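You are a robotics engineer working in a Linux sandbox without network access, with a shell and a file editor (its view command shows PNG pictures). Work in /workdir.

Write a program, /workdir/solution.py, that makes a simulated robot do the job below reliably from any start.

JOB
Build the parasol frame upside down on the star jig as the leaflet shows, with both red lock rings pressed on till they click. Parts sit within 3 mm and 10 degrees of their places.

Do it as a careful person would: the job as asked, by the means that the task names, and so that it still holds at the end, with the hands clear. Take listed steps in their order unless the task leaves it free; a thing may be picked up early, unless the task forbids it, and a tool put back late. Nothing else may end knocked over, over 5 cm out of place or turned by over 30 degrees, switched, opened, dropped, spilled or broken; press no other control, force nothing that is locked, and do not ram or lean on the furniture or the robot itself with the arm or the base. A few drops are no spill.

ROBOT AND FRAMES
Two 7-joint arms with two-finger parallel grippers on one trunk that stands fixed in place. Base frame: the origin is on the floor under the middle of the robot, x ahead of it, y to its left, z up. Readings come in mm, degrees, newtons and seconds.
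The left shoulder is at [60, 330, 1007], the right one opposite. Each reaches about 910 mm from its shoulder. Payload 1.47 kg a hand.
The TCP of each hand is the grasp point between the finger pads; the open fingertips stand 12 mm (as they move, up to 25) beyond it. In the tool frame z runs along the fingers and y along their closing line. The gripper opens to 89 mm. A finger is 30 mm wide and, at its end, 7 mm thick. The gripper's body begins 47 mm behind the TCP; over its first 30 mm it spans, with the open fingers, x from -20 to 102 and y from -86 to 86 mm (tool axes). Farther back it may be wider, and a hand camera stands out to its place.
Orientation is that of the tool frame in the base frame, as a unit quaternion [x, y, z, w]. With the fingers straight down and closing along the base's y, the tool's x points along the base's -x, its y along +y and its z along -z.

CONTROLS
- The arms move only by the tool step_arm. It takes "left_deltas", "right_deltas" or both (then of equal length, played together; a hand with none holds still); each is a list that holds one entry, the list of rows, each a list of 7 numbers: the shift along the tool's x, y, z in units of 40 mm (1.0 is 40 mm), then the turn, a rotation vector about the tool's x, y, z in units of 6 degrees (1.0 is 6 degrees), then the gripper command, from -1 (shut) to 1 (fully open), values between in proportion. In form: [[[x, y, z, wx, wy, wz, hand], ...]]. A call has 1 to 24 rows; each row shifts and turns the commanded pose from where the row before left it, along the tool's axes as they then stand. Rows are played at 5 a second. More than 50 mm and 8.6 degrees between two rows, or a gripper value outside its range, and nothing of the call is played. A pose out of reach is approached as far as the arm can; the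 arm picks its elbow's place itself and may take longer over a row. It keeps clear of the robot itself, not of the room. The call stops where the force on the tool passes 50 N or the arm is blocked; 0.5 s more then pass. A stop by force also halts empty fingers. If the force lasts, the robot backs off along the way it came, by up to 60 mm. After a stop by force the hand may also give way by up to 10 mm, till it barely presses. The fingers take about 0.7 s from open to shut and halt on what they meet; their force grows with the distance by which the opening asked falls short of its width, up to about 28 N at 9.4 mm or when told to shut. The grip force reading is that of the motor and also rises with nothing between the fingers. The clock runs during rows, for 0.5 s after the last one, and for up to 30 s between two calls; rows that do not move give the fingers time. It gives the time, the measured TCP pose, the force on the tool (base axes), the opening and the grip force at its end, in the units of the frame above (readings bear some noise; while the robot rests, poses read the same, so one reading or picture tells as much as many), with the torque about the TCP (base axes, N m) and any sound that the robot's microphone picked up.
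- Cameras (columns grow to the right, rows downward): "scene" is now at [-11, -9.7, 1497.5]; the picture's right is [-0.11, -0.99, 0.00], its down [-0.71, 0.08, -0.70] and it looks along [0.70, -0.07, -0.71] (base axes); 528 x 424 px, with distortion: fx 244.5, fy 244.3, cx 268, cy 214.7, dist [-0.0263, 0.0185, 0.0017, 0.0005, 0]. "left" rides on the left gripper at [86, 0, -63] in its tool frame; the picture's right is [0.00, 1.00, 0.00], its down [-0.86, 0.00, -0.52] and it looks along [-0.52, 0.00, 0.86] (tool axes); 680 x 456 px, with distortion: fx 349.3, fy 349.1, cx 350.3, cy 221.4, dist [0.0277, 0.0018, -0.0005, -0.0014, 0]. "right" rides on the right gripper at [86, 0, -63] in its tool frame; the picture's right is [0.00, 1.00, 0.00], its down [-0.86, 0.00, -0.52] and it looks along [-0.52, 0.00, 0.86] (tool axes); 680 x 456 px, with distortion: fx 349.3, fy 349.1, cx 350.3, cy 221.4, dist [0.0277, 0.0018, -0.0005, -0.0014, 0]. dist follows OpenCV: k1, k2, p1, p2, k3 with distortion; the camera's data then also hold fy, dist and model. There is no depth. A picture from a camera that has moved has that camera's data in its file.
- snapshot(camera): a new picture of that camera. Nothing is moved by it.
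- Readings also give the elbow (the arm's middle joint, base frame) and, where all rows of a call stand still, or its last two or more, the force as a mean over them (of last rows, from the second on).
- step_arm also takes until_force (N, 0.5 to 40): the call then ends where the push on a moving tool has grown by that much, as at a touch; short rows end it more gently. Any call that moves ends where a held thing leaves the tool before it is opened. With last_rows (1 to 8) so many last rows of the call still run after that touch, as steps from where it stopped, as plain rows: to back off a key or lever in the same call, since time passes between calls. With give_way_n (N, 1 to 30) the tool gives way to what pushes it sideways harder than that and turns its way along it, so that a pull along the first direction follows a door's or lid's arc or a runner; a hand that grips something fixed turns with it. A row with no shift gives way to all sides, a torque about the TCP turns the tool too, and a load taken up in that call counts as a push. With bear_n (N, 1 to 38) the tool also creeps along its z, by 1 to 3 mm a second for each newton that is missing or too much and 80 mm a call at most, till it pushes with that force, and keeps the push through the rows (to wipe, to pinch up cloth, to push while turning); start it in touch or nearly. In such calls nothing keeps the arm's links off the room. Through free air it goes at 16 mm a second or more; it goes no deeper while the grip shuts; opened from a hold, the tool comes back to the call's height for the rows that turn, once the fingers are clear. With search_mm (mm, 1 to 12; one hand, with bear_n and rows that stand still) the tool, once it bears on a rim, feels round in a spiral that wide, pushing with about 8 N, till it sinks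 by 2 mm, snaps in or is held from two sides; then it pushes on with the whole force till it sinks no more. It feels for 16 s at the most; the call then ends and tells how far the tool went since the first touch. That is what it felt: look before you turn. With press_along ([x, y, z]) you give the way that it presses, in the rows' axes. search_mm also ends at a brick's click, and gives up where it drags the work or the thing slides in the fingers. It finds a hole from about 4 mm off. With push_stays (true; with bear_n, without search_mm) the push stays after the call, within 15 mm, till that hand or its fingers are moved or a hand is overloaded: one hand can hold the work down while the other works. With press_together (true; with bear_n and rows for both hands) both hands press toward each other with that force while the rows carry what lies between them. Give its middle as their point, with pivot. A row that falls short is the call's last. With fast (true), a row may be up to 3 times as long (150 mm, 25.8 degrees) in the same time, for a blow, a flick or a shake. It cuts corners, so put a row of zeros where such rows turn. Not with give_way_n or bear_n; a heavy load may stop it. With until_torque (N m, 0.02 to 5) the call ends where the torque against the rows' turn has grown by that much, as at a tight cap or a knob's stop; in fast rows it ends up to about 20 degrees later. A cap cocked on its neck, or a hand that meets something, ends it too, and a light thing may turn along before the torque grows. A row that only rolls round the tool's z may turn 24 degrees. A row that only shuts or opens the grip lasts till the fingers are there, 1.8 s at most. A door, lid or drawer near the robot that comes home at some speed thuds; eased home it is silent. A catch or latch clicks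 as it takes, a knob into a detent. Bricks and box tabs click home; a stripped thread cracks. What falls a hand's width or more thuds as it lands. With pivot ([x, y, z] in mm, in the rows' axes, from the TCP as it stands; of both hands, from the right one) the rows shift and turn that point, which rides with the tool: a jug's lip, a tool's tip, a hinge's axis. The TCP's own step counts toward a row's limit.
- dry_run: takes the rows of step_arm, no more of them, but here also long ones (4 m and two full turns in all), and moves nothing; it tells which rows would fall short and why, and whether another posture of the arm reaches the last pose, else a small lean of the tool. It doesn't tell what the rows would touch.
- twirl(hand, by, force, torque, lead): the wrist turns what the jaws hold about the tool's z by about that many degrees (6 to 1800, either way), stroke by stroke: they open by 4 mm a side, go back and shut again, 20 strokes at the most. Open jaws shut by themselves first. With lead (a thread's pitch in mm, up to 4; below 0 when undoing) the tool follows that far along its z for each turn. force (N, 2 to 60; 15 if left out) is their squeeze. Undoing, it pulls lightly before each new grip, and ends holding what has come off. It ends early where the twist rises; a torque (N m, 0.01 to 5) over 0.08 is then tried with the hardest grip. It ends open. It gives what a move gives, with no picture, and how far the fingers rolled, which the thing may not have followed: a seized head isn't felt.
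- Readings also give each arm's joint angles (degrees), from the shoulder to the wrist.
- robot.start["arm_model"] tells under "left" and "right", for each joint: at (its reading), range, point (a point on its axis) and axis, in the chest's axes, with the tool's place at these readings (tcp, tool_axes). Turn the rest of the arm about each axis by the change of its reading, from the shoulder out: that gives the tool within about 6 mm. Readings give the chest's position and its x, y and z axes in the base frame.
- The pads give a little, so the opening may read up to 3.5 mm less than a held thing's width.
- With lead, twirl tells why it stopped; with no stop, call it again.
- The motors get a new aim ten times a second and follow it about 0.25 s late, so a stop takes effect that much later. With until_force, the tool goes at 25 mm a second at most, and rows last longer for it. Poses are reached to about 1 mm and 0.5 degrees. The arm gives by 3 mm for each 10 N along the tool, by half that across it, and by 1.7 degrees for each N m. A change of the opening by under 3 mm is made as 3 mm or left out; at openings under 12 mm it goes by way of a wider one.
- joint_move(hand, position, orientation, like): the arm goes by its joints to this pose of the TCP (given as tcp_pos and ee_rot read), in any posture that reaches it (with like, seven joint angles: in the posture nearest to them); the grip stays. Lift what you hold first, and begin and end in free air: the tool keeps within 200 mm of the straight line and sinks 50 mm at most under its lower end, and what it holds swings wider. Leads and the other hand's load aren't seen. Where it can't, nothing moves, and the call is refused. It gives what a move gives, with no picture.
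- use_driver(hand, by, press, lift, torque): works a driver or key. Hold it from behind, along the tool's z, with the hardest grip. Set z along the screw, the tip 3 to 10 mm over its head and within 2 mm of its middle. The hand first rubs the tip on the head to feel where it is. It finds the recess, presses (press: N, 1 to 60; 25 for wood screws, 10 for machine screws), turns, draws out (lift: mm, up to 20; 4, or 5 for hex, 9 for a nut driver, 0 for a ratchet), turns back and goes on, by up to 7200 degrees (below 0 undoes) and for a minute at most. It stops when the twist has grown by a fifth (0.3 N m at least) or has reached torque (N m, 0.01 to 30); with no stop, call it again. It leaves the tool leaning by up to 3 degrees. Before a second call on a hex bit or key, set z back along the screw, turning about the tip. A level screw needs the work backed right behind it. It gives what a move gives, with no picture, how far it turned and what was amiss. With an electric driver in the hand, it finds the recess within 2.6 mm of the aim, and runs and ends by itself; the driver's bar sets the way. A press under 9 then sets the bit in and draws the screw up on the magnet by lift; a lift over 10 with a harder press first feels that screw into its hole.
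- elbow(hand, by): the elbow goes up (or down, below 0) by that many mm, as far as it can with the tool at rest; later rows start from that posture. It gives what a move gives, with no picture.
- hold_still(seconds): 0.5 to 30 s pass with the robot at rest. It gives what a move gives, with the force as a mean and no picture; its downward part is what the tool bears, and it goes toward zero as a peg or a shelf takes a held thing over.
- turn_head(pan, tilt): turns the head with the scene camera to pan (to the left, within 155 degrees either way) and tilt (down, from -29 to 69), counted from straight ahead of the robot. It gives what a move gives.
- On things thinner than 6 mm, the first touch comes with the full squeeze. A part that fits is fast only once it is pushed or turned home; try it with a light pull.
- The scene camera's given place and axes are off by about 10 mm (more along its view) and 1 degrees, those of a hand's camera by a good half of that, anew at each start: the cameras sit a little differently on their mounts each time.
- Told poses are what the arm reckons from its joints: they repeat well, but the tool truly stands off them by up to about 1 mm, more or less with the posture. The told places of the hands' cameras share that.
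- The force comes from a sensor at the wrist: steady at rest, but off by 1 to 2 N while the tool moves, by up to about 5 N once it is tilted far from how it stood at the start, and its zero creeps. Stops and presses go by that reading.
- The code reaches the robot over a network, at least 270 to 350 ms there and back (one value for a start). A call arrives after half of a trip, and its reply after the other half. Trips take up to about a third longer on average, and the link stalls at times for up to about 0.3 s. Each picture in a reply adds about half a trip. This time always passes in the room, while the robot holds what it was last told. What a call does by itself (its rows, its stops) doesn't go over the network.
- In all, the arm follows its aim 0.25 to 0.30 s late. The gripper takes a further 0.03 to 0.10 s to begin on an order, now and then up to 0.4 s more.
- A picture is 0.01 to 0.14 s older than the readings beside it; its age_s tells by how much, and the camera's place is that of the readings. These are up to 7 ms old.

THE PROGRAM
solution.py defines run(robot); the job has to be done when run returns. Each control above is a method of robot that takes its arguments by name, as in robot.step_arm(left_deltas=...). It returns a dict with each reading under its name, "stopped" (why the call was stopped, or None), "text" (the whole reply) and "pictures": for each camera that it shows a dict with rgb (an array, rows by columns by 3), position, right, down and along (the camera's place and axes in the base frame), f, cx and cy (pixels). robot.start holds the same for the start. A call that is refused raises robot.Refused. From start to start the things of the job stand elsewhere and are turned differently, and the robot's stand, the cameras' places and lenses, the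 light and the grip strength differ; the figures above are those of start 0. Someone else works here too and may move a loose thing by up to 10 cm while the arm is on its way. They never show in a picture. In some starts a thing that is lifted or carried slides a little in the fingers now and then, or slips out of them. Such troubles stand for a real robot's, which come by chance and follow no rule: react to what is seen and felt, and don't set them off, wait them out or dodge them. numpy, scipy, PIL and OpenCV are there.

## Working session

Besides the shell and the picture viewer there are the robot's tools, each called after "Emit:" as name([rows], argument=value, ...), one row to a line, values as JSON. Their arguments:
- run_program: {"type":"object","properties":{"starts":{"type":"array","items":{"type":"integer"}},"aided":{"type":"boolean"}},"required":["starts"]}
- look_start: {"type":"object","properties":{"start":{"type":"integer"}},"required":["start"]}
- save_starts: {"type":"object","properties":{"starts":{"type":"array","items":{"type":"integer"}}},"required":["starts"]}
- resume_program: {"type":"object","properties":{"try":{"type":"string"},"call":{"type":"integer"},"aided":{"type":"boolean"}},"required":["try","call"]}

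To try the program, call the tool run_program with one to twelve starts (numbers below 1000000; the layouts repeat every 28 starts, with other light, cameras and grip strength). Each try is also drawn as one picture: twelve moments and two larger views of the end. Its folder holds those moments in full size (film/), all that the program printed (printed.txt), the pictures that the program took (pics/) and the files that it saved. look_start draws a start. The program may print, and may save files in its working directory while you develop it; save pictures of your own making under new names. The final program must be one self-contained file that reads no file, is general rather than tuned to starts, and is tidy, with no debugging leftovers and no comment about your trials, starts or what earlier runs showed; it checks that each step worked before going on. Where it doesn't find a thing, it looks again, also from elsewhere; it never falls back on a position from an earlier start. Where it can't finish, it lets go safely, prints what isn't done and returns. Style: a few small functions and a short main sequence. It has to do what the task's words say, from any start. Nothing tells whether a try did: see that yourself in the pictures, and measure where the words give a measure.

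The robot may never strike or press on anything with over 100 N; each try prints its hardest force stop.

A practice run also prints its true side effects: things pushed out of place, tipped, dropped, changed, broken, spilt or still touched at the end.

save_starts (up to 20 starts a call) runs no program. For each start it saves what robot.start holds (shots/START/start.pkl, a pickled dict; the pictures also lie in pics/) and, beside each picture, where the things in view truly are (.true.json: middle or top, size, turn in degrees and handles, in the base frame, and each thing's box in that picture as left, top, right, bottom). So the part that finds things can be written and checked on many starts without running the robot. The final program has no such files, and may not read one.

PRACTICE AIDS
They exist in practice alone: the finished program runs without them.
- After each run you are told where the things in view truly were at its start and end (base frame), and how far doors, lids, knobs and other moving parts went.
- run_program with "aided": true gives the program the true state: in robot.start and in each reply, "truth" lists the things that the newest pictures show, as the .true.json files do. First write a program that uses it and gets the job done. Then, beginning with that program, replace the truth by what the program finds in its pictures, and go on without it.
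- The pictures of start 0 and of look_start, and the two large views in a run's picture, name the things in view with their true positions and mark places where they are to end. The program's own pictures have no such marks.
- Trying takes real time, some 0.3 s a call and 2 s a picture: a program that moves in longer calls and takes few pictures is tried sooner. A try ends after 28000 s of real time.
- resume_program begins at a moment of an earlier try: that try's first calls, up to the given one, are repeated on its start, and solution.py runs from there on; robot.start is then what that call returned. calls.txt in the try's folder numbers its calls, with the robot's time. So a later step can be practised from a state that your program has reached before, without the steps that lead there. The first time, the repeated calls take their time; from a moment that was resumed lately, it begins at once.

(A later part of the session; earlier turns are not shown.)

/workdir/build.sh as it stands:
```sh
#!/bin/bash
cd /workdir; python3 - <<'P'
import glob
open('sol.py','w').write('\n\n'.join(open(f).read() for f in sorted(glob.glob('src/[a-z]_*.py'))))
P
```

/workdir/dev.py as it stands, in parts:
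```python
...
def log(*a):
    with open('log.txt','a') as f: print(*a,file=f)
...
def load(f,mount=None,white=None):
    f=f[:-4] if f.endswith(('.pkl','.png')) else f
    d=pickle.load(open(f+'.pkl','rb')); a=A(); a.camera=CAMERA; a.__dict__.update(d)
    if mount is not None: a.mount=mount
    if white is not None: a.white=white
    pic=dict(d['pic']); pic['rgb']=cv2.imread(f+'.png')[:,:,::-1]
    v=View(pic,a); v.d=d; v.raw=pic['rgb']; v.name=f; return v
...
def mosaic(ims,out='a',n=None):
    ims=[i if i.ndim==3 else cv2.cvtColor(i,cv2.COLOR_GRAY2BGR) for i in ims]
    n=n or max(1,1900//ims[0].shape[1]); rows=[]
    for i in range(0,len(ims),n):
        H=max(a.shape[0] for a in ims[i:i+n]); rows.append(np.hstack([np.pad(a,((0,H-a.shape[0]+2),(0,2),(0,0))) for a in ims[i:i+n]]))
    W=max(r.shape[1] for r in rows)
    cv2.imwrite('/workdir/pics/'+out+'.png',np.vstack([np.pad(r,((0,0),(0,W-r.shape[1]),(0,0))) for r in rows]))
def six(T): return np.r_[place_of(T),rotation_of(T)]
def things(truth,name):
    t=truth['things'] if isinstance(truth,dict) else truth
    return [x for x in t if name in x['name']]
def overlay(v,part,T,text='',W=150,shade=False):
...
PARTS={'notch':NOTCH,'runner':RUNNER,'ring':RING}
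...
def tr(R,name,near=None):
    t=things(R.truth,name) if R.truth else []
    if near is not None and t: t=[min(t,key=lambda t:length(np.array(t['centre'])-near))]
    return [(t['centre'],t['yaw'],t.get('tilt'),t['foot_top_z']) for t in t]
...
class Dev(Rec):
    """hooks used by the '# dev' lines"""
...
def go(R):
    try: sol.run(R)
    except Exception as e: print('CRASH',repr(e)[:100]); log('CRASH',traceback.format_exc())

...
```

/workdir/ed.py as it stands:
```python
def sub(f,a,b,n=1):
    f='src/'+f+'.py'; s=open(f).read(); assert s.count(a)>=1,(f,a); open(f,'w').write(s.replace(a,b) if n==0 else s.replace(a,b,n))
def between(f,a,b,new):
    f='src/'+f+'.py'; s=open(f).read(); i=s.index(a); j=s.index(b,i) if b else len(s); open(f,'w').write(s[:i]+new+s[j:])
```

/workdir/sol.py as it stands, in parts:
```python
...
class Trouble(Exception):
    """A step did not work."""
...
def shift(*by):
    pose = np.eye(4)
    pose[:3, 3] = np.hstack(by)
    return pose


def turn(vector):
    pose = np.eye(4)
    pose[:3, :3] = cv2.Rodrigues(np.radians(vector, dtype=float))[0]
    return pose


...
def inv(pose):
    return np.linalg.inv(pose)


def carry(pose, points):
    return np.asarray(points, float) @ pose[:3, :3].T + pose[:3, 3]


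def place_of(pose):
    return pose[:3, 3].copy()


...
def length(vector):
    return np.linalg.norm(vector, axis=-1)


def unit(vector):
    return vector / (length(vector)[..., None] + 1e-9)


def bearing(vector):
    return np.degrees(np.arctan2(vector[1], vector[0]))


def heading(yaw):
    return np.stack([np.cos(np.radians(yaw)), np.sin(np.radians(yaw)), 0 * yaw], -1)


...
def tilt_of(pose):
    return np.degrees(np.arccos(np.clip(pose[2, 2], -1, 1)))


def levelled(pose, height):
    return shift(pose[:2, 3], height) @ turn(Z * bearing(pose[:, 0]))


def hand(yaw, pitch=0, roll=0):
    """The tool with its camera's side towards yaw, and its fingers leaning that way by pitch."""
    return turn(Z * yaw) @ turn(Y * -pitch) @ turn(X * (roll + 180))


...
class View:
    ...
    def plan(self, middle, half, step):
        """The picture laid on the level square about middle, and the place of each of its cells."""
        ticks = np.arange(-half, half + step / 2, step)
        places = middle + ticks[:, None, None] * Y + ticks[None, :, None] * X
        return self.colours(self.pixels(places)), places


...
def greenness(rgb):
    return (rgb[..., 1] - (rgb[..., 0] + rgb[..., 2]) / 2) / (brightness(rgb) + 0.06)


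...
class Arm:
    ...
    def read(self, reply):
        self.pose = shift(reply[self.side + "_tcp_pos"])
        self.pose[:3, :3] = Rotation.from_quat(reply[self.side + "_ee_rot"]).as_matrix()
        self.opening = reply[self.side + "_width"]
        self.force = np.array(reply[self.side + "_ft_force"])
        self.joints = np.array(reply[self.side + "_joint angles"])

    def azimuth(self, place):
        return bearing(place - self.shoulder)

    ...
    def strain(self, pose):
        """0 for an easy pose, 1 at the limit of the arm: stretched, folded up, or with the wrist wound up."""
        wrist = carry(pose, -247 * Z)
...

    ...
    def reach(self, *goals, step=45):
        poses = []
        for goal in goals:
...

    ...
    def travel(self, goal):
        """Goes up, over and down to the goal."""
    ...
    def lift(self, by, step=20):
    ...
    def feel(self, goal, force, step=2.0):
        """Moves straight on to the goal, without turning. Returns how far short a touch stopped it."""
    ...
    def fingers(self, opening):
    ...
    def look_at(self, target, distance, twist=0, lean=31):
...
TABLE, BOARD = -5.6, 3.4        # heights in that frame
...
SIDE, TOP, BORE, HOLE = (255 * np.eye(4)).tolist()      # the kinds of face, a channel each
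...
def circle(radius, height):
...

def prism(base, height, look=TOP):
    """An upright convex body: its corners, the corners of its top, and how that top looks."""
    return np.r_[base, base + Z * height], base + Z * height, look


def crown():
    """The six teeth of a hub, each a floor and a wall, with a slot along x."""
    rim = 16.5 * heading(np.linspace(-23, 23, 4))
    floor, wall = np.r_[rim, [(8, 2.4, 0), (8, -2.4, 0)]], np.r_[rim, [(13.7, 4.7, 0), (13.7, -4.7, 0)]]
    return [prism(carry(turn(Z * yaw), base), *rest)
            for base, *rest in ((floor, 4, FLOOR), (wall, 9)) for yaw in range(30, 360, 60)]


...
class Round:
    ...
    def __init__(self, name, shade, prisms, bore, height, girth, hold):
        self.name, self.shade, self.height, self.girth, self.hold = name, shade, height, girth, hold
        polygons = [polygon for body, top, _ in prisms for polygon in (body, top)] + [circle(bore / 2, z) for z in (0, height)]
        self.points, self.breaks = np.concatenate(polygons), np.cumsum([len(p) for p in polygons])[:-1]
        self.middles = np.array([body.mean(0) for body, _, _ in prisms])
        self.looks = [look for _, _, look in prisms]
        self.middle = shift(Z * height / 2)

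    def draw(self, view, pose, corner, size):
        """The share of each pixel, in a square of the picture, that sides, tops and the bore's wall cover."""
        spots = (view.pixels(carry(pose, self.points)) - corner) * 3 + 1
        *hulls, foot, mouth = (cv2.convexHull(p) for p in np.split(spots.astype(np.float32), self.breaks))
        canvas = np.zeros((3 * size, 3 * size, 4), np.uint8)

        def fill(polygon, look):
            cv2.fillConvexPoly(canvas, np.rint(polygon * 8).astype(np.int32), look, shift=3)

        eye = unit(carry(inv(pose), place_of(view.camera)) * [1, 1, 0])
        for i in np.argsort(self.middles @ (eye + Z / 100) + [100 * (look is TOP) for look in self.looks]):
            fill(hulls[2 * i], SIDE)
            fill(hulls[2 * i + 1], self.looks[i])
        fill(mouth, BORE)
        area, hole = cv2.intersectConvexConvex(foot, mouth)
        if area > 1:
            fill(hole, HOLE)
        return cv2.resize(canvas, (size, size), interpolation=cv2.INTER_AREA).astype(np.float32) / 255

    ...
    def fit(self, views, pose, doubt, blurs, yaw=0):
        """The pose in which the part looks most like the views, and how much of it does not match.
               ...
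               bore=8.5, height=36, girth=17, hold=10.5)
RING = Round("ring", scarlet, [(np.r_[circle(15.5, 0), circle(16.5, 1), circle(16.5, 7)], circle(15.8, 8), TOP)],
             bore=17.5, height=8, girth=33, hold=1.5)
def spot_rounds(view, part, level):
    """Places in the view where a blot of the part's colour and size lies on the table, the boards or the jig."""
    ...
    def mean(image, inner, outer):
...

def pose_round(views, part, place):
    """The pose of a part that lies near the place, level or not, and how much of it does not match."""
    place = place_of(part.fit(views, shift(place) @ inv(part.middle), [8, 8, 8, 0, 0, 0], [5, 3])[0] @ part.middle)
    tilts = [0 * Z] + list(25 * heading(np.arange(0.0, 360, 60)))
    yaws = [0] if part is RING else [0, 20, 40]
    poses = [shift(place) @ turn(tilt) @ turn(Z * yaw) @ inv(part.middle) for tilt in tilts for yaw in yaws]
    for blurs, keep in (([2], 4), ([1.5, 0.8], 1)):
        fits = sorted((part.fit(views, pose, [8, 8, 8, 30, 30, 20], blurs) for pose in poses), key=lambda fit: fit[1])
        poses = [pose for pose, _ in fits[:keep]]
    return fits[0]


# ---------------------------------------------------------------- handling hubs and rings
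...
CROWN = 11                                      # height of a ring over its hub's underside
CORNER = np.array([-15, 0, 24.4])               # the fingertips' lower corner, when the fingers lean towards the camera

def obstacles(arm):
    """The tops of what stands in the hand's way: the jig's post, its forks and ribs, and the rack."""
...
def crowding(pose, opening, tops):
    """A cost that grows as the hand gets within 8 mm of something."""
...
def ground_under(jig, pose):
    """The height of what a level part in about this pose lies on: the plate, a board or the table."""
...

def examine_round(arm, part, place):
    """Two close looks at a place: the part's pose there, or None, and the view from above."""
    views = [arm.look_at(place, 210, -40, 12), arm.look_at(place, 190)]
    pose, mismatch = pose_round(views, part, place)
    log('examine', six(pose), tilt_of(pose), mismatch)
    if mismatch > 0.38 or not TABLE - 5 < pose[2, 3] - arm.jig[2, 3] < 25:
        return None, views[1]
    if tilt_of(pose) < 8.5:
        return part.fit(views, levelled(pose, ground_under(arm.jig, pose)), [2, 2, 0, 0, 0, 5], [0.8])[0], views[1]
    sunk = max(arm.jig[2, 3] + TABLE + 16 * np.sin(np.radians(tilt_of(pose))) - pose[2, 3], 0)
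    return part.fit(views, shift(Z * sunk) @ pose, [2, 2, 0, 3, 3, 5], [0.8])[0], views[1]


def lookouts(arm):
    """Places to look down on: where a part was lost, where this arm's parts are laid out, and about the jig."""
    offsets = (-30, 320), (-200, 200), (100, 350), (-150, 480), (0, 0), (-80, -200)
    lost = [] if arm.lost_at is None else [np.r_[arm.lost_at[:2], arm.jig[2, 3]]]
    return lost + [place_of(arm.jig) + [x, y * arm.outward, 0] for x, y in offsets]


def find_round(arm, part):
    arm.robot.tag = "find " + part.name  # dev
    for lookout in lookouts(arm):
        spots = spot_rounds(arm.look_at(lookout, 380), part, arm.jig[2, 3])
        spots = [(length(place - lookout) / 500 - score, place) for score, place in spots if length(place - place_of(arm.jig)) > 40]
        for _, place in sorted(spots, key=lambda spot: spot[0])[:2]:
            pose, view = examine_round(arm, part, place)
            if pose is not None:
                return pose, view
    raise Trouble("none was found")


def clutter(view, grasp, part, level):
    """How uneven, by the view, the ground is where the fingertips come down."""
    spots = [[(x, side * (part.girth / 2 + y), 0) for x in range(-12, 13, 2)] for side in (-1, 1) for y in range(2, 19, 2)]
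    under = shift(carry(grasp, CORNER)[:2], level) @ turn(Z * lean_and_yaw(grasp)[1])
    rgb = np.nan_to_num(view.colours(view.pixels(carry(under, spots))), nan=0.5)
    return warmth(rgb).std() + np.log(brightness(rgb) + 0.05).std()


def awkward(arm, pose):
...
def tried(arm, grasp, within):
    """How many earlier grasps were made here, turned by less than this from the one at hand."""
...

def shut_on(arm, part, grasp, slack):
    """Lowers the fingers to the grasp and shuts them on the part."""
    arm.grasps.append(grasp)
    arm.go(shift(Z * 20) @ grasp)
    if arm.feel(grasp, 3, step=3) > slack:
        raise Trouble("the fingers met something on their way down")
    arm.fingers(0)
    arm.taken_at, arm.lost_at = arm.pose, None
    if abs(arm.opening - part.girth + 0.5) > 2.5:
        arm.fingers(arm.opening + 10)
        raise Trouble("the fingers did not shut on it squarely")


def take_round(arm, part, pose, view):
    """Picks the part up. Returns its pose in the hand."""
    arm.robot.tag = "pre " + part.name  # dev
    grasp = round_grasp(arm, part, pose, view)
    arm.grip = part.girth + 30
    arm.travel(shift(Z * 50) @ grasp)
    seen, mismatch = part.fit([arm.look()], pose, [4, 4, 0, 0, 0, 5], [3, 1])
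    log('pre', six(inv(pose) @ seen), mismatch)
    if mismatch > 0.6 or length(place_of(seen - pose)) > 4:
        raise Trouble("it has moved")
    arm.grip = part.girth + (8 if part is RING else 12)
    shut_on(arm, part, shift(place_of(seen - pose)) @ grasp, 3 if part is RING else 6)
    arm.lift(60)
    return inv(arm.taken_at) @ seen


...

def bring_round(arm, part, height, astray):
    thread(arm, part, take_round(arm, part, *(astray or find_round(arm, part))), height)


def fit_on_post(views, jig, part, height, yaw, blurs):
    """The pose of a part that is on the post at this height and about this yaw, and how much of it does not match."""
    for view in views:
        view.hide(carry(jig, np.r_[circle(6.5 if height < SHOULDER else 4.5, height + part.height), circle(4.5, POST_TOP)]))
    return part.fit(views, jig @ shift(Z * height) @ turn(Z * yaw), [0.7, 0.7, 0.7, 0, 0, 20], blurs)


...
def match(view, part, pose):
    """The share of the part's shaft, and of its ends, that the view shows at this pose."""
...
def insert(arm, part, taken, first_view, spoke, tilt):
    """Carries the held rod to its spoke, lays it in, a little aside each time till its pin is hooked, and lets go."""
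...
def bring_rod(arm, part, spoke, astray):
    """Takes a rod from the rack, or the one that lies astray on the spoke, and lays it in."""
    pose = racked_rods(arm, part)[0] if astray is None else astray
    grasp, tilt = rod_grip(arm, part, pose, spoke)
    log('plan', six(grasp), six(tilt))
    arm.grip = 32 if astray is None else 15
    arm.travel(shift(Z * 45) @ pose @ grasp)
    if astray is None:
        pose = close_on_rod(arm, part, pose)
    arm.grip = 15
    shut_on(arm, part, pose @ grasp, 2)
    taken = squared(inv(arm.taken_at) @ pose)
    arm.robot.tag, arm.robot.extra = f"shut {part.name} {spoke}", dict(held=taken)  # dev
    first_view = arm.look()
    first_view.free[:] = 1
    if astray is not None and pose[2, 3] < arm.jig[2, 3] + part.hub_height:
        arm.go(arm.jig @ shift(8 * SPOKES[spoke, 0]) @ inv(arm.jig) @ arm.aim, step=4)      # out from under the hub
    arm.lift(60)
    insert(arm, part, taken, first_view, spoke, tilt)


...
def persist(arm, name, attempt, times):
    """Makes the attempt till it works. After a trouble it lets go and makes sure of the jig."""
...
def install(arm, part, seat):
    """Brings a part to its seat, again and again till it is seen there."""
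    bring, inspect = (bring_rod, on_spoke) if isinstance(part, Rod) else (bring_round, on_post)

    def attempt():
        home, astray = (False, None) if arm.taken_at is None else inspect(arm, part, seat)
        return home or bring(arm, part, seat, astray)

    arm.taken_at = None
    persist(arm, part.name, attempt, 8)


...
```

```bash
cd /workdir && cp -r src old/src_047 && python3 - <<'E'
from ed import *
# --- drawing from any side
between('b_round','def prism(','def crown','''def prism(base, height, look=TOP):
    """An upright convex body: its corners, those of its top and of its base, and how its top looks."""
    return np.r_[base, base + Z * height], base + Z * height, base, look


''')
sub('b_round','''        polygons = [polygon for body, top, _ in prisms for polygon in (body, top)] + [circle(bore / 2, z) for z in (0, height)]''',
'''        polygons = [polygon for *outlines, _ in prisms for polygon in outlines] + [circle(bore / 2, z) for z in (0, height)]''')
sub('b_round','''        self.middles = np.array([body.mean(0) for body, _, _ in prisms])
        self.looks = [look for _, _, look in prisms]''','''        self.middles = np.array([body.mean(0) for body, *_ in prisms])
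        self.looks = [look for *_, look in prisms]''')
between('b_round','        eye = unit(carry(inv(pose)','        area, hole =','''        eye = carry(inv(pose), place_of(view.camera))
        over = 1 if eye[2] > 9 else -1
        for i in np.argsort(self.middles @ (unit(eye * [1, 1, 0]) + over * Z / 100) + [100 * over * (look is TOP) for look in self.looks]):
            fill(hulls[3 * i], SIDE)
            fill(*(hulls[3 * i + 1], self.looks[i]) if over > 0 else (hulls[3 * i + 2], TOP))
        fill(mouth if over > 0 else foot, BORE)
''')
sub('b_round','circle(15.8, 8), TOP)]','circle(15.8, 8), circle(15.5, 0), TOP)]')
between('b_round','def pose_round(',None,'''def pose_round(views, part, place):
    """The pose of a part that is near the place, upright, leaning or lying, and how much of it does not match."""
    def best(poses, blurs):
        return sorted((part.fit(views, pose, [8, 8, 8, 30, 30, 20], blurs) for pose in poses), key=lambda fit: fit[1])

    place = place_of(part.fit(views, shift(place) @ inv(part.middle), [8, 8, 8, 0, 0, 0], [5, 3])[0] @ part.middle)
    leans, yaws = ((25, 75), [0]) if part is RING else ((25, 120), [0, 20, 40])
    tilts = [0 * Z] + [lean * heading(yaw) for lean in leans for yaw in range(0, 360, 60 if lean < 45 else 30)] + [180 * X] * (part is not RING)
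    fits = best([shift(place) @ turn(tilt) @ inv(part.middle) for tilt in tilts], [2.5])
    fits = best([pose @ turn(Z * yaw) for pose, _ in fits[:4] for yaw in yaws], [2])
    return best([pose for pose, _ in fits[:4]], [1.5, 0.8])[0]
''')
between('c_take','def examine_round(','def clutter(','''def examine_round(arm, part, place):
    """Three close looks at a place: the pose of a loose part there, or None, and the view from above."""
    views = [arm.look_at(place, *how) for how in ((210, -40, 12), (220, 0, 55), (190, 0, 31))]
    pose, mismatch = pose_round(views, part, place)
    middle = place_of(inv(arm.jig) @ pose @ part.middle)
    log('examine', six(pose), tilt_of(pose), mismatch)
    if mismatch > 0.38 or not -10 < middle[2] < 50 or length(middle[:2]) < 15:
        return None, views[-1]
    if tilt_of(pose) < 8.5:
        pose = part.fit(views, levelled(pose, ground_under(arm.jig, pose)), [2, 2, 0, 0, 0, 5], [0.8])[0]
    elif tilt_of(pose) < LYING:
        sunk = max(arm.jig[2, 3] + TABLE + 16 * np.sin(np.radians(tilt_of(pose))) - pose[2, 3], 0)
        pose = part.fit(views, shift(Z * sunk) @ pose, [2, 2, 0, 3, 3, 5], [0.8])[0]
    return pose, views[-1]


def lookouts(arm):
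    """Places to look down on: where a part was lost, where this arm's parts are laid out, and about the jig."""
    offsets = (-30, 320), (-200, 200), (100, 350), (-150, 480), (0, 80), (-80, -80), (100, -40)
    lost = [] if arm.lost_at is None else [np.r_[arm.lost_at[:2], arm.jig[2, 3]]]
    return lost + [place_of(arm.jig) + [x, y * arm.outward, 0] for x, y in offsets]


def find_round(arm, part):
    """Seeks the part on the jig and on this arm's side of it. Returns its pose, and a view from above."""
    arm.robot.tag = "find " + part.name  # dev
    for lookout in lookouts(arm):
        spots = [(length(place - lookout) / 500 - score, place) for score, place in spot_rounds(arm.look_at(lookout, 380), part, arm.jig[2, 3])
                 if length(place - place_of(arm.jig)) > 20 and (place[1] - arm.jig[1, 3]) * arm.outward > -175]
        for _, place in sorted(spots, key=lambda spot: spot[0])[:2]:
            pose, view = examine_round(arm, part, place)
            if pose is not None:
                return pose, view
    raise Trouble("none was found")


''')
sub('c_take','''CORNER = np.array''','''LYING = 48                                      # a part that is tilted by more has fallen over
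CORNER = np.array''')
sub('c_take','''def shut_on(arm, part, grasp, slack):
    """Lowers the fingers to the grasp and shuts them on the part."""''','''def shut_on(arm, girth, grasp, slack):
    """Lowers the fingers to the grasp and shuts them on a part that is this wide."""''')
sub('c_take','if abs(arm.opening - part.girth + 0.5) > 2.5:','if abs(arm.opening - girth + 0.5) > 2.5:')
sub('c_take','shut_on(arm, part, shift(','shut_on(arm, part.girth, shift(')
sub('e_rods','shut_on(arm, part, pose @ grasp, 2)','shut_on(arm, part.girth, pose @ grasp, 2)')
between('c_take','def bring_round(','def fit_on_post','''def bare_places(arm):
    """Places on this arm's side where the table is bare, each with the room about it."""
    level = arm.jig[2, 3] + TABLE
    view = arm.look_at(np.array([500, arm.jig[1, 3] + 250 * arm.outward, level]), 430)
    rgb, places = view.plan(np.r_[view.camera[:2, 3], level], 300, 5)
    room = 5 * cv2.distanceTransform((greenness(rgb) > 0.1).astype(np.uint8), cv2.DIST_L2, 3)
    good = (room > 35) & ((places[..., 1] - arm.jig[1, 3]) * arm.outward > 0)
    return list(zip(places[::4, ::4][good[::4, ::4]], room[::4, ::4][good[::4, ::4]]))


def set_upright(arm, pose):
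    """Takes a part that has fallen over by its rim, turns it as far towards upright as the hand can, and puts it on the table."""
    arm.robot.tag = "upend"  # dev
    tops = obstacles(arm)

    def hold(place, yaw, pitch):
        return shift(place) @ hand(yaw, pitch) @ shift(5, 0, -20)

    def cost(grasp):
        return 10 * (arm.strain(shift(Z * 50) @ grasp) > 0.9 or arm.strain(grasp) > 0.9) + awkward(arm, grasp) + crowding(grasp, 45, tops)

    yaws = range(0, 360, 20) if tilt_of(pose) > 160 else [bearing(pose[:, 2])]
    grasps = [(hold(carry(pose, 4.5 * Z), yaw, pitch), pitch) for yaw in yaws for pitch in range(-25, 21, 5)]
    grasp, pitch = min(grasps, key=lambda way: cost(way[0]) + way[1] / 30 + tried(arm, way[0], 4) / 4)
    ends = [(hold(place + 8 * Z, arm.azimuth(place) + swing, min(pitch + tilt_of(pose), 60)), room)
            for place, room in bare_places(arm) for swing in (-60, -30, 0, 30, 60)]
    if not ends or cost(grasp) > 10:
        raise Trouble("it has fallen over where it cannot be set up")
    end = min(ends, key=lambda way: cost(way[0]) + 60 / way[1])[0]
    log('upend', place_of(grasp), pitch, cost(grasp), place_of(end), cost(end))
    arm.grip = RING.girth + 10
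    arm.travel(shift(Z * 50) @ grasp)
    shut_on(arm, RING.girth, grasp, 6)
    arm.travel(shift(Z * 60) @ end)
    arm.feel(end, 2, step=3)
    arm.fingers(RING.girth + 12)
    arm.lost_at = place_of(end)
    arm.lift(50)


def bring_round(arm, part, height, astray):
    """Takes a hub or a ring, or the one that sits astray on the post, and threads it."""
    pose, view = astray or find_round(arm, part)
    if tilt_of(pose) > LYING:
        set_upright(arm, pose)
    else:
        thread(arm, part, take_round(arm, part, pose, view), height)


''')
sub('f_main','persist(arm, part.name, attempt, 8)','persist(arm, part.name, attempt, 10)')
s=open('dev.py').read()
s+='''
def toppler(R,pitches,names=('notch','runner'),seed=0):
    """puts a hub down on its side on purpose instead of threading it"""
    th=sol.thread; left=list(pitches); rng=np.random.default_rng(seed)
    def thread(arm,part,held,height):
        if part.name not in names or not left: return th(arm,part,held,height)
        p=left.pop(0); side=arm.outward
        P=place_of(arm.jig)+rng.uniform([-150,20*side,0][:3] if side>0 else [-150,-190,0],[-40,190,0] if side>0 else [-40,-20,0])
        P[0]=max(P[0],420); P[2]=840
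        yaw=arm.azimuth(P)+rng.uniform(-110,110)
        arm.travel(shift(P[:2],930)@hand(yaw,p[0])@turn(Z*p[1])); arm.reach(shift(-Z*40)@arm.aim); arm.fingers(45); arm.lost_at=place_of(arm.aim); arm.lift(50)
    sol.thread=thread
    ex=sol.examine_round
    def examine_round(arm,part,place):
        r=ex(arm,part,place); log('   TRUE',tr(R,part.name,place), None if r[0] is None else place_of(r[0]@part.middle)); return r
    sol.examine_round=examine_round
'''
open('dev.py','w').write(s)
E
./build.sh; cat > t_lie.py <<'E'
from dev import *
sol.log=lambda *x:0
ims=[]
for run in sys.argv[1:]:
  fs=sorted(glob.glob('runs/'+run+'/v[0-9]*.pkl')); D=[pickle.load(open(f,'rb')) for f in fs]
  for i,d in enumerate(D):
    w=d['tag'].split()
    if len(w)!=2 or w[0]!='pre' or w[1] not in PARTS: continue
    part=PARTS[w[1]]; vs=[load(fs[j]) for j in(i-2,i-1)]; t=things(D[i-1]['truth'],w[1])
    if not t: continue
    t=min(t,key=lambda t:length(np.array(t['centre'])-place_of(vs[1].tool))); t0=time.time()
    P,m=pose_round(vs,part,np.array(t['centre'],float)+[2,-2,2])
    print(run,w[1],t['centre'],t.get('tilt'),place_of(P@part.middle),round(tilt_of(P)),round(float(m),2),round(time.time()-t0,1))
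    ims+=[overlay(v,part,P,'') for v in vs]
mosaic(ims,n=12)
E
python3 t_lie.py 047_start6 047_start22 046_start77
```

```text
047_start6 notch [351.0, 327.0, 752.0] 17 [350.48 327.61 751.75] 14 0.09 3.9
047_start6 notch [433.0, 167.0, 750.0] 0 [433.79 169.31 750.38] 25 0.09 3.7
047_start6 notch [435.0, 157.0, 750.0] 0 [434.37 157.28 749.47] 3 0.07 3.8
047_start6 notch [433.0, 114.0, 752.0] 134 [432.81 113.37 749.31] 134 0.18 3.9
047_start6 notch [431.0, 165.0, 750.0] 0 [430.38 165.22 749.95] 3 0.07 3.8
047_start22 notch [451.0, 230.0, 750.0] 0 [450.54 230.29 750.82] 3 0.08 3.6
047_start22 notch [590.0, 33.0, 756.0] 0 [590.7   36.36 750.47] 24 0.11 3.7
047_start22 notch [574.0, 29.0, 756.0] 0 [573.84  33.99 744.57] 133 0.12 3.6
047_start22 notch [570.0, -7.0, 756.0] 0 [569.49  -5.59 752.15] 4 0.12 3.6
047_start22 notch [569.0, -8.0, 756.0] 0 [568.25  -6.29 751.87] 5 0.12 3.6
047_start22 notch [543.0, -21.0, 756.0] 0 [542.54 -20.12 753.37] 4 0.11 3.5
046_start77 runner [639.0, -420.0, 758.0] 0 [ 638.85 -418.93  757.87] 2 0.14 4.4
046_start77 runner [639.0, -420.0, 758.0] 0 [ 638.95 -419.29  759.06] 1 0.14 4.5
```

View /workdir/pics/a.png

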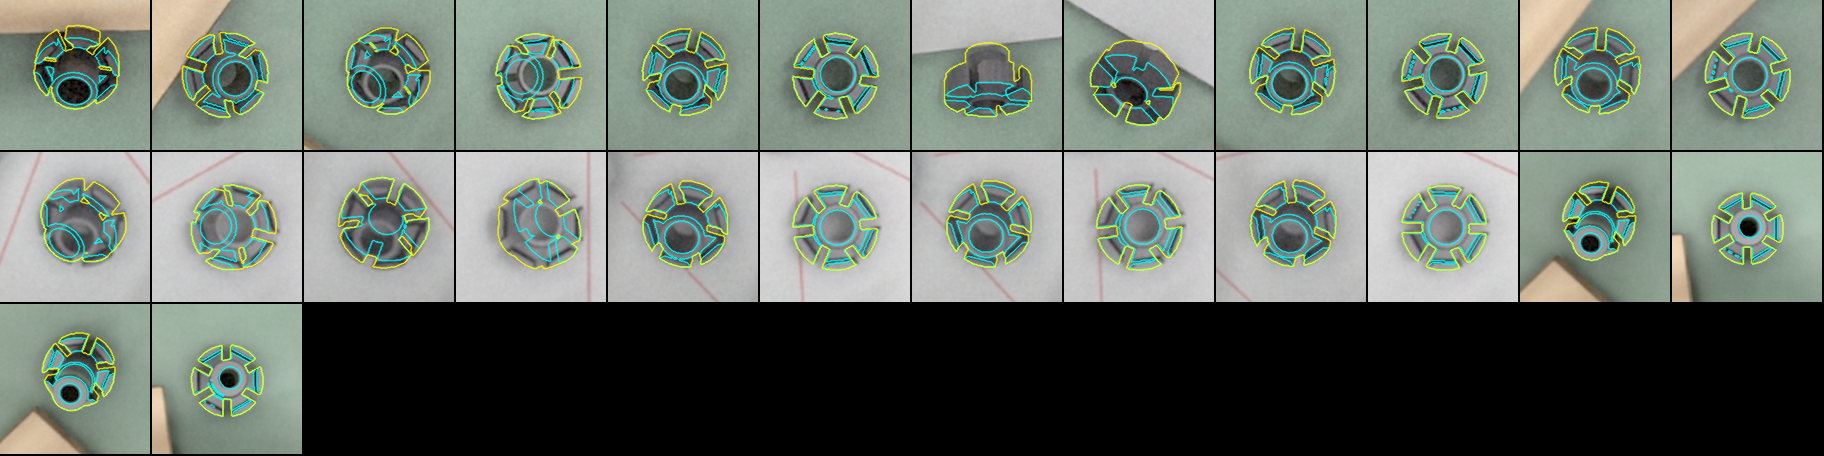

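```bash
cd /workdir && python3 - <<'E'
from ed import *
between('b_round','def pose_round(',None,'''def pose_round(views, part, place):
    """The pose of a part that is near the place, upright, leaning or lying, and how much of it does not match."""
    def ranked(poses, blurs):
        return sorted((part.fit(views, pose, [8, 8, 8, 30, 30, 20], blurs) for pose in poses), key=lambda fit: fit[1])

    def tilted(lean, step):
        return [shift(place) @ turn(lean * heading(yaw)) @ inv(part.middle) for yaw in range(0, 360, step)]

    place = place_of(part.fit(views, shift(place) @ inv(part.middle), [8, 8, 8, 0, 0, 0], [5, 3])[0] @ part.middle)
    lying = [pose for pose, _ in ranked(tilted(80 if part is RING else 120, 30), [2.5])[:2]]
    poses = tilted(0, 360) + tilted(25, 60) + lying + ([] if part is RING else tilted(180, 360))
    fits = ranked([pose @ turn(Z * yaw) for pose in poses for yaw in ([0] if part is RING else [0, 20, 40])], [2])
    return ranked([pose for pose, _ in fits[:5]], [1.5, 0.8])[0]
''')
E
./build.sh; cat > solution.py <<'E'
import sys; sys.path.insert(0,'/workdir')
from dev import *
def run(robot):
    R=Dev(robot); R.last_step=1; toppler(R,[(45,180),(80,180),(45,0)],seed=int(robot.start['left_tcp_pos'][0])); go(R)
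E
```

```text
(no output)
```

Emit:
run_program(starts=[8,26], aided=true)

```text
start 8: the program ran to its end; ended at 1272 s after 520 calls; force stops 0; side effects: none; picture: runs/048_start8/film.png
truly, at the start (base frame, mm): star jig middle [515.0, -15.0, 797.0], turned -90.0 degrees; wide notch middle [392.0, 377.0, 752.0], turned 88.0 degrees; wide runner middle [430.0, -404.0, 763.0], turned 150.0 degrees; curved rib middle [525.0, 340.0, 785.0], turned 0.0 degrees; silver stretcher middle [531.0, -233.0, 761.0], turned 5.0 degrees; curved rib middle [525.0, 314.0, 785.0], turned 0.0 degrees; silver stretcher middle [533.0, -259.0, 761.0], turned 5.0 degrees; curved rib middle [525.0, 288.0, 785.0], turned 0.0 degrees; silver stretcher middle [535.0, -285.0, 761.0], turned 5.0 degrees; curved rib middle [525.0, 262.0, 785.0], turned 0.0 degrees; silver stretcher middle [538.0, -311.0, 761.0], turned 5.0 degrees; curved rib middle [525.0, 236.0, 785.0], turned 0.0 degrees; silver stretcher middle [540.0, -337.0, 761.0], turned 5.0 degrees; curved rib middle [525.0, 210.0, 785.0], turned 0.0 degrees; silver stretcher middle [542.0, -363.0, 761.0], turned 5.0 degrees; red lock ring middle [351.0, 200.0, 744.0], turned 72.0 degrees
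truly, at the end (base frame, mm): star jig middle [515.0, -15.0, 797.0], turned -90.0 degrees; wide notch middle [311.0, -49.0, 750.0], turned -89.0 degrees; wide runner middle [430.0, -404.0, 763.0], turned 150.0 degrees; curved rib middle [525.0, 340.0, 785.0], turned 0.0 degrees; silver stretcher middle [531.0, -233.0, 761.0], turned 5.0 degrees; curved rib middle [525.0, 314.0, 785.0], turned 0.0 degrees; silver stretcher middle [533.0, -259.0, 761.0], turned 5.0 degrees; curved rib middle [525.0, 288.0, 785.0], turned 0.0 degrees; silver stretcher middle [535.0, -285.0, 761.0], turned 5.0 degrees; curved rib middle [525.0, 262.0, 785.0], turned 0.0 degrees; silver stretcher middle [538.0, -311.0, 761.0], turned 5.0 degrees; curved rib middle [525.0, 236.0, 785.0], turned 0.0 degrees; silver stretcher middle [540.0, -337.0, 761.0], turned 5.0 degrees; curved rib middle [525.0, 210.0, 785.0], turned 0.0 degrees; silver stretcher middle [542.0, -363.0, 761.0], turned 5.0 degrees; red lock ring middle [351.0, 200.0, 744.0], turned 72.0 degrees
notch: the fingers are empty
notch: none was found
notch: none was found
notch: none was found
notch: none was found
notch: none was found
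notch: none was found
notch: none was found
Stopped at notch: no attempt worked. Not done: notch

start 26: the program ran to its end; ended at 347 s after 144 calls; force stops 0; side effects: none; picture: runs/048_start26/film.png
truly, at the start (base frame, mm): star jig middle [565.0, 35.0, 797.0], turned -90.0 degrees; wide notch middle [402.0, 372.0, 752.0], turned -157.0 degrees; wide runner middle [432.0, -374.0, 758.0], turned -99.0 degrees; curved rib middle [575.0, 390.0, 785.0], turned 0.0 degrees; silver stretcher middle [570.0, -177.0, 761.0], turned 5.0 degrees; curved rib middle [575.0, 364.0, 785.0], turned 0.0 degrees; silver stretcher middle [572.0, -203.0, 761.0], turned 5.0 degrees; curved rib middle [575.0, 338.0, 785.0], turned 0.0 degrees; silver stretcher middle [574.0, -229.0, 761.0], turned 5.0 degrees; curved rib middle [575.0, 312.0, 785.0], turned 0.0 degrees; silver stretcher middle [576.0, -255.0, 761.0], turned 5.0 degrees; curved rib middle [575.0, 286.0, 785.0], turned 0.0 degrees; silver stretcher middle [578.0, -281.0, 761.0], turned 5.0 degrees; curved rib middle [575.0, 260.0, 785.0], turned 0.0 degrees; silver stretcher middle [580.0, -307.0, 761.0], turned 5.0 degrees; red lock ring middle [447.0, 262.0, 753.0], turned 75.0 degrees
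truly, at the end (base frame, mm): star jig middle [565.0, 35.0, 797.0], turned -90.0 degrees; wide notch middle [565.0, 35.0, 770.0], turned -150.0 degrees; wide runner middle [432.0, -374.0, 758.0], turned -99.0 degrees; curved rib middle [576.0, 390.0, 785.0], turned 0.0 degrees; silver stretcher middle [570.0, -177.0, 761.0], turned 5.0 degrees; curved rib middle [575.0, 364.0, 785.0], turned 0.0 degrees; silver stretcher middle [572.0, -203.0, 761.0], turned 5.0 degrees; curved rib middle [575.0, 338.0, 785.0], turned 0.0 degrees; silver stretcher middle [574.0, -229.0, 761.0], turned 5.0 degrees; curved rib middle [575.0, 312.0, 785.0], turned 0.0 degrees; silver stretcher middle [576.0, -255.0, 761.0], turned 5.0 degrees; curved rib middle [575.0, 286.0, 785.0], turned 0.0 degrees; silver stretcher middle [578.0, -281.0, 761.0], turned 5.0 degrees; curved rib middle [575.0, 260.0, 785.0], turned 0.0 degrees; red lock ring middle [447.0, 262.0, 753.0], turned 75.0 degrees; red lock ring middle [498.0, -212.0, 753.0], turned 127.0 degrees
```

```bash
cd /workdir; for s in 8 26; do echo == $s; grep -E "TROUBLE|^examine|RES|TRUE|^upend" runs/048_start$s/log.txt | cut -c1-170 | head -24; done
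```

```text
== 8
examine [392.23 373.82 742.87 -14.13   3.12  28.36] 14.31926673811066 0.10691966
   TRUE [([392.0, 377.0, 752.0], 88.0, 17, [738.0, 767.0])] [392.15 376.29 753.97]
TROUBLE notch the fingers are empty
examine [452.39 430.94 740.74   1.29   0.23 -11.75] 1.3049672755490536 0.06725568
   TRUE [([453.0, 431.0, 750.0], 108.0, 0, [740.0, 760.0])] [452.38 430.78 750.33]
examine [423.58 -29.19 745.61   2.94  -0.86  -9.93] 3.0544359192990176 0.10697877
   TRUE [([424.0, -29.0, 756.0], -130.0, 0, [746.0, 766.0])] [423.43 -29.56 755.93]
examine [ 310.38  -47.04  752.69   41.04 -157.47   34.39] 152.54047802112447 0.4458156
   TRUE [([311.0, -49.0, 750.0], -89.0, 0, [740.0, 760.0])] None
examine [ 310.94  -48.98  750.56  -40.98 -161.7    11.24] 165.0585025999276 0.44664204
   TRUE [([311.0, -49.0, 750.0], -89.0, 0, [740.0, 760.0])] None
examine [753.08 -83.34 761.73  -2.94   2.51  43.98] 3.7725782843941857 0.71253043
   TRUE [([311.0, -49.0, 750.0], -89.0, 0, [740.0, 760.0])] None
examine [ 738.55 -124.54  806.67  144.88   31.88   59.56] 132.04161498193156 0.60005105
   TRUE [([311.0, -49.0, 750.0], -89.0, 0, [740.0, 760.0])] None
TROUBLE notch none was found
examine [ 310.31  -47.05  753.03   40.42 -157.42   35.18] 152.03987109614732 0.46199915
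   TRUE [([311.0, -49.0, 750.0], -89.0, 0, [740.0, 760.0])] None
examine [ 311.04  -49.28  751.01  -41.31 -161.54    8.41] 165.73721297520115 0.4560379
   TRUE [([311.0, -49.0, 750.0], -89.0, 0, [740.0, 760.0])] None
examine [ 510.42 -147.05  775.37  114.71   21.58   23.12] 115.3768452109141 0.58583933
   TRUE [([311.0, -49.0, 750.0], -89.0, 0, [740.0, 760.0])] None
examine [745.57 -82.9  778.34  28.89 122.54  10.76] 125.54235173822144 0.7152655
   TRUE [([311.0, -49.0, 750.0], -89.0, 0, [740.0, 760.0])] None
== 26
examine [404.1  372.05 743.15  -1.22 -14.17  23.43] 14.124132641619443 0.099205
   TRUE [([402.0, 372.0, 752.0], -157.0, 16, [737.0, 768.0])] [401.67 371.66 754.1 ]
examine [500.96 117.05 745.44   1.92  -1.    14.41] 2.1589207502264838 0.10731814
   TRUE [([501.0, 116.0, 756.0], 134.0, 0, [746.0, 766.0])] [500.86 116.74 756.1 ]
examine [535.74 125.44 745.21   2.08  -1.38  41.7 ] 2.4372064152537702 0.104879074
   TRUE [([536.0, 125.0, 756.0], -18.0, 0, [746.0, 766.0])] [535.64 125.1  756.1 ]
examine [468.88  78.23 745.63   2.57  -1.18   6.54] 2.829426188106238 0.115673766
   TRUE [([469.0, 78.0, 756.0], -54.0, 0, [746.0, 766.0])] [468.74  77.9  756.1 ]
RES notch [([565.0, 35.0, 770.0], -150.0, 0, [760.0, 780.0])] hubs [0]
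```

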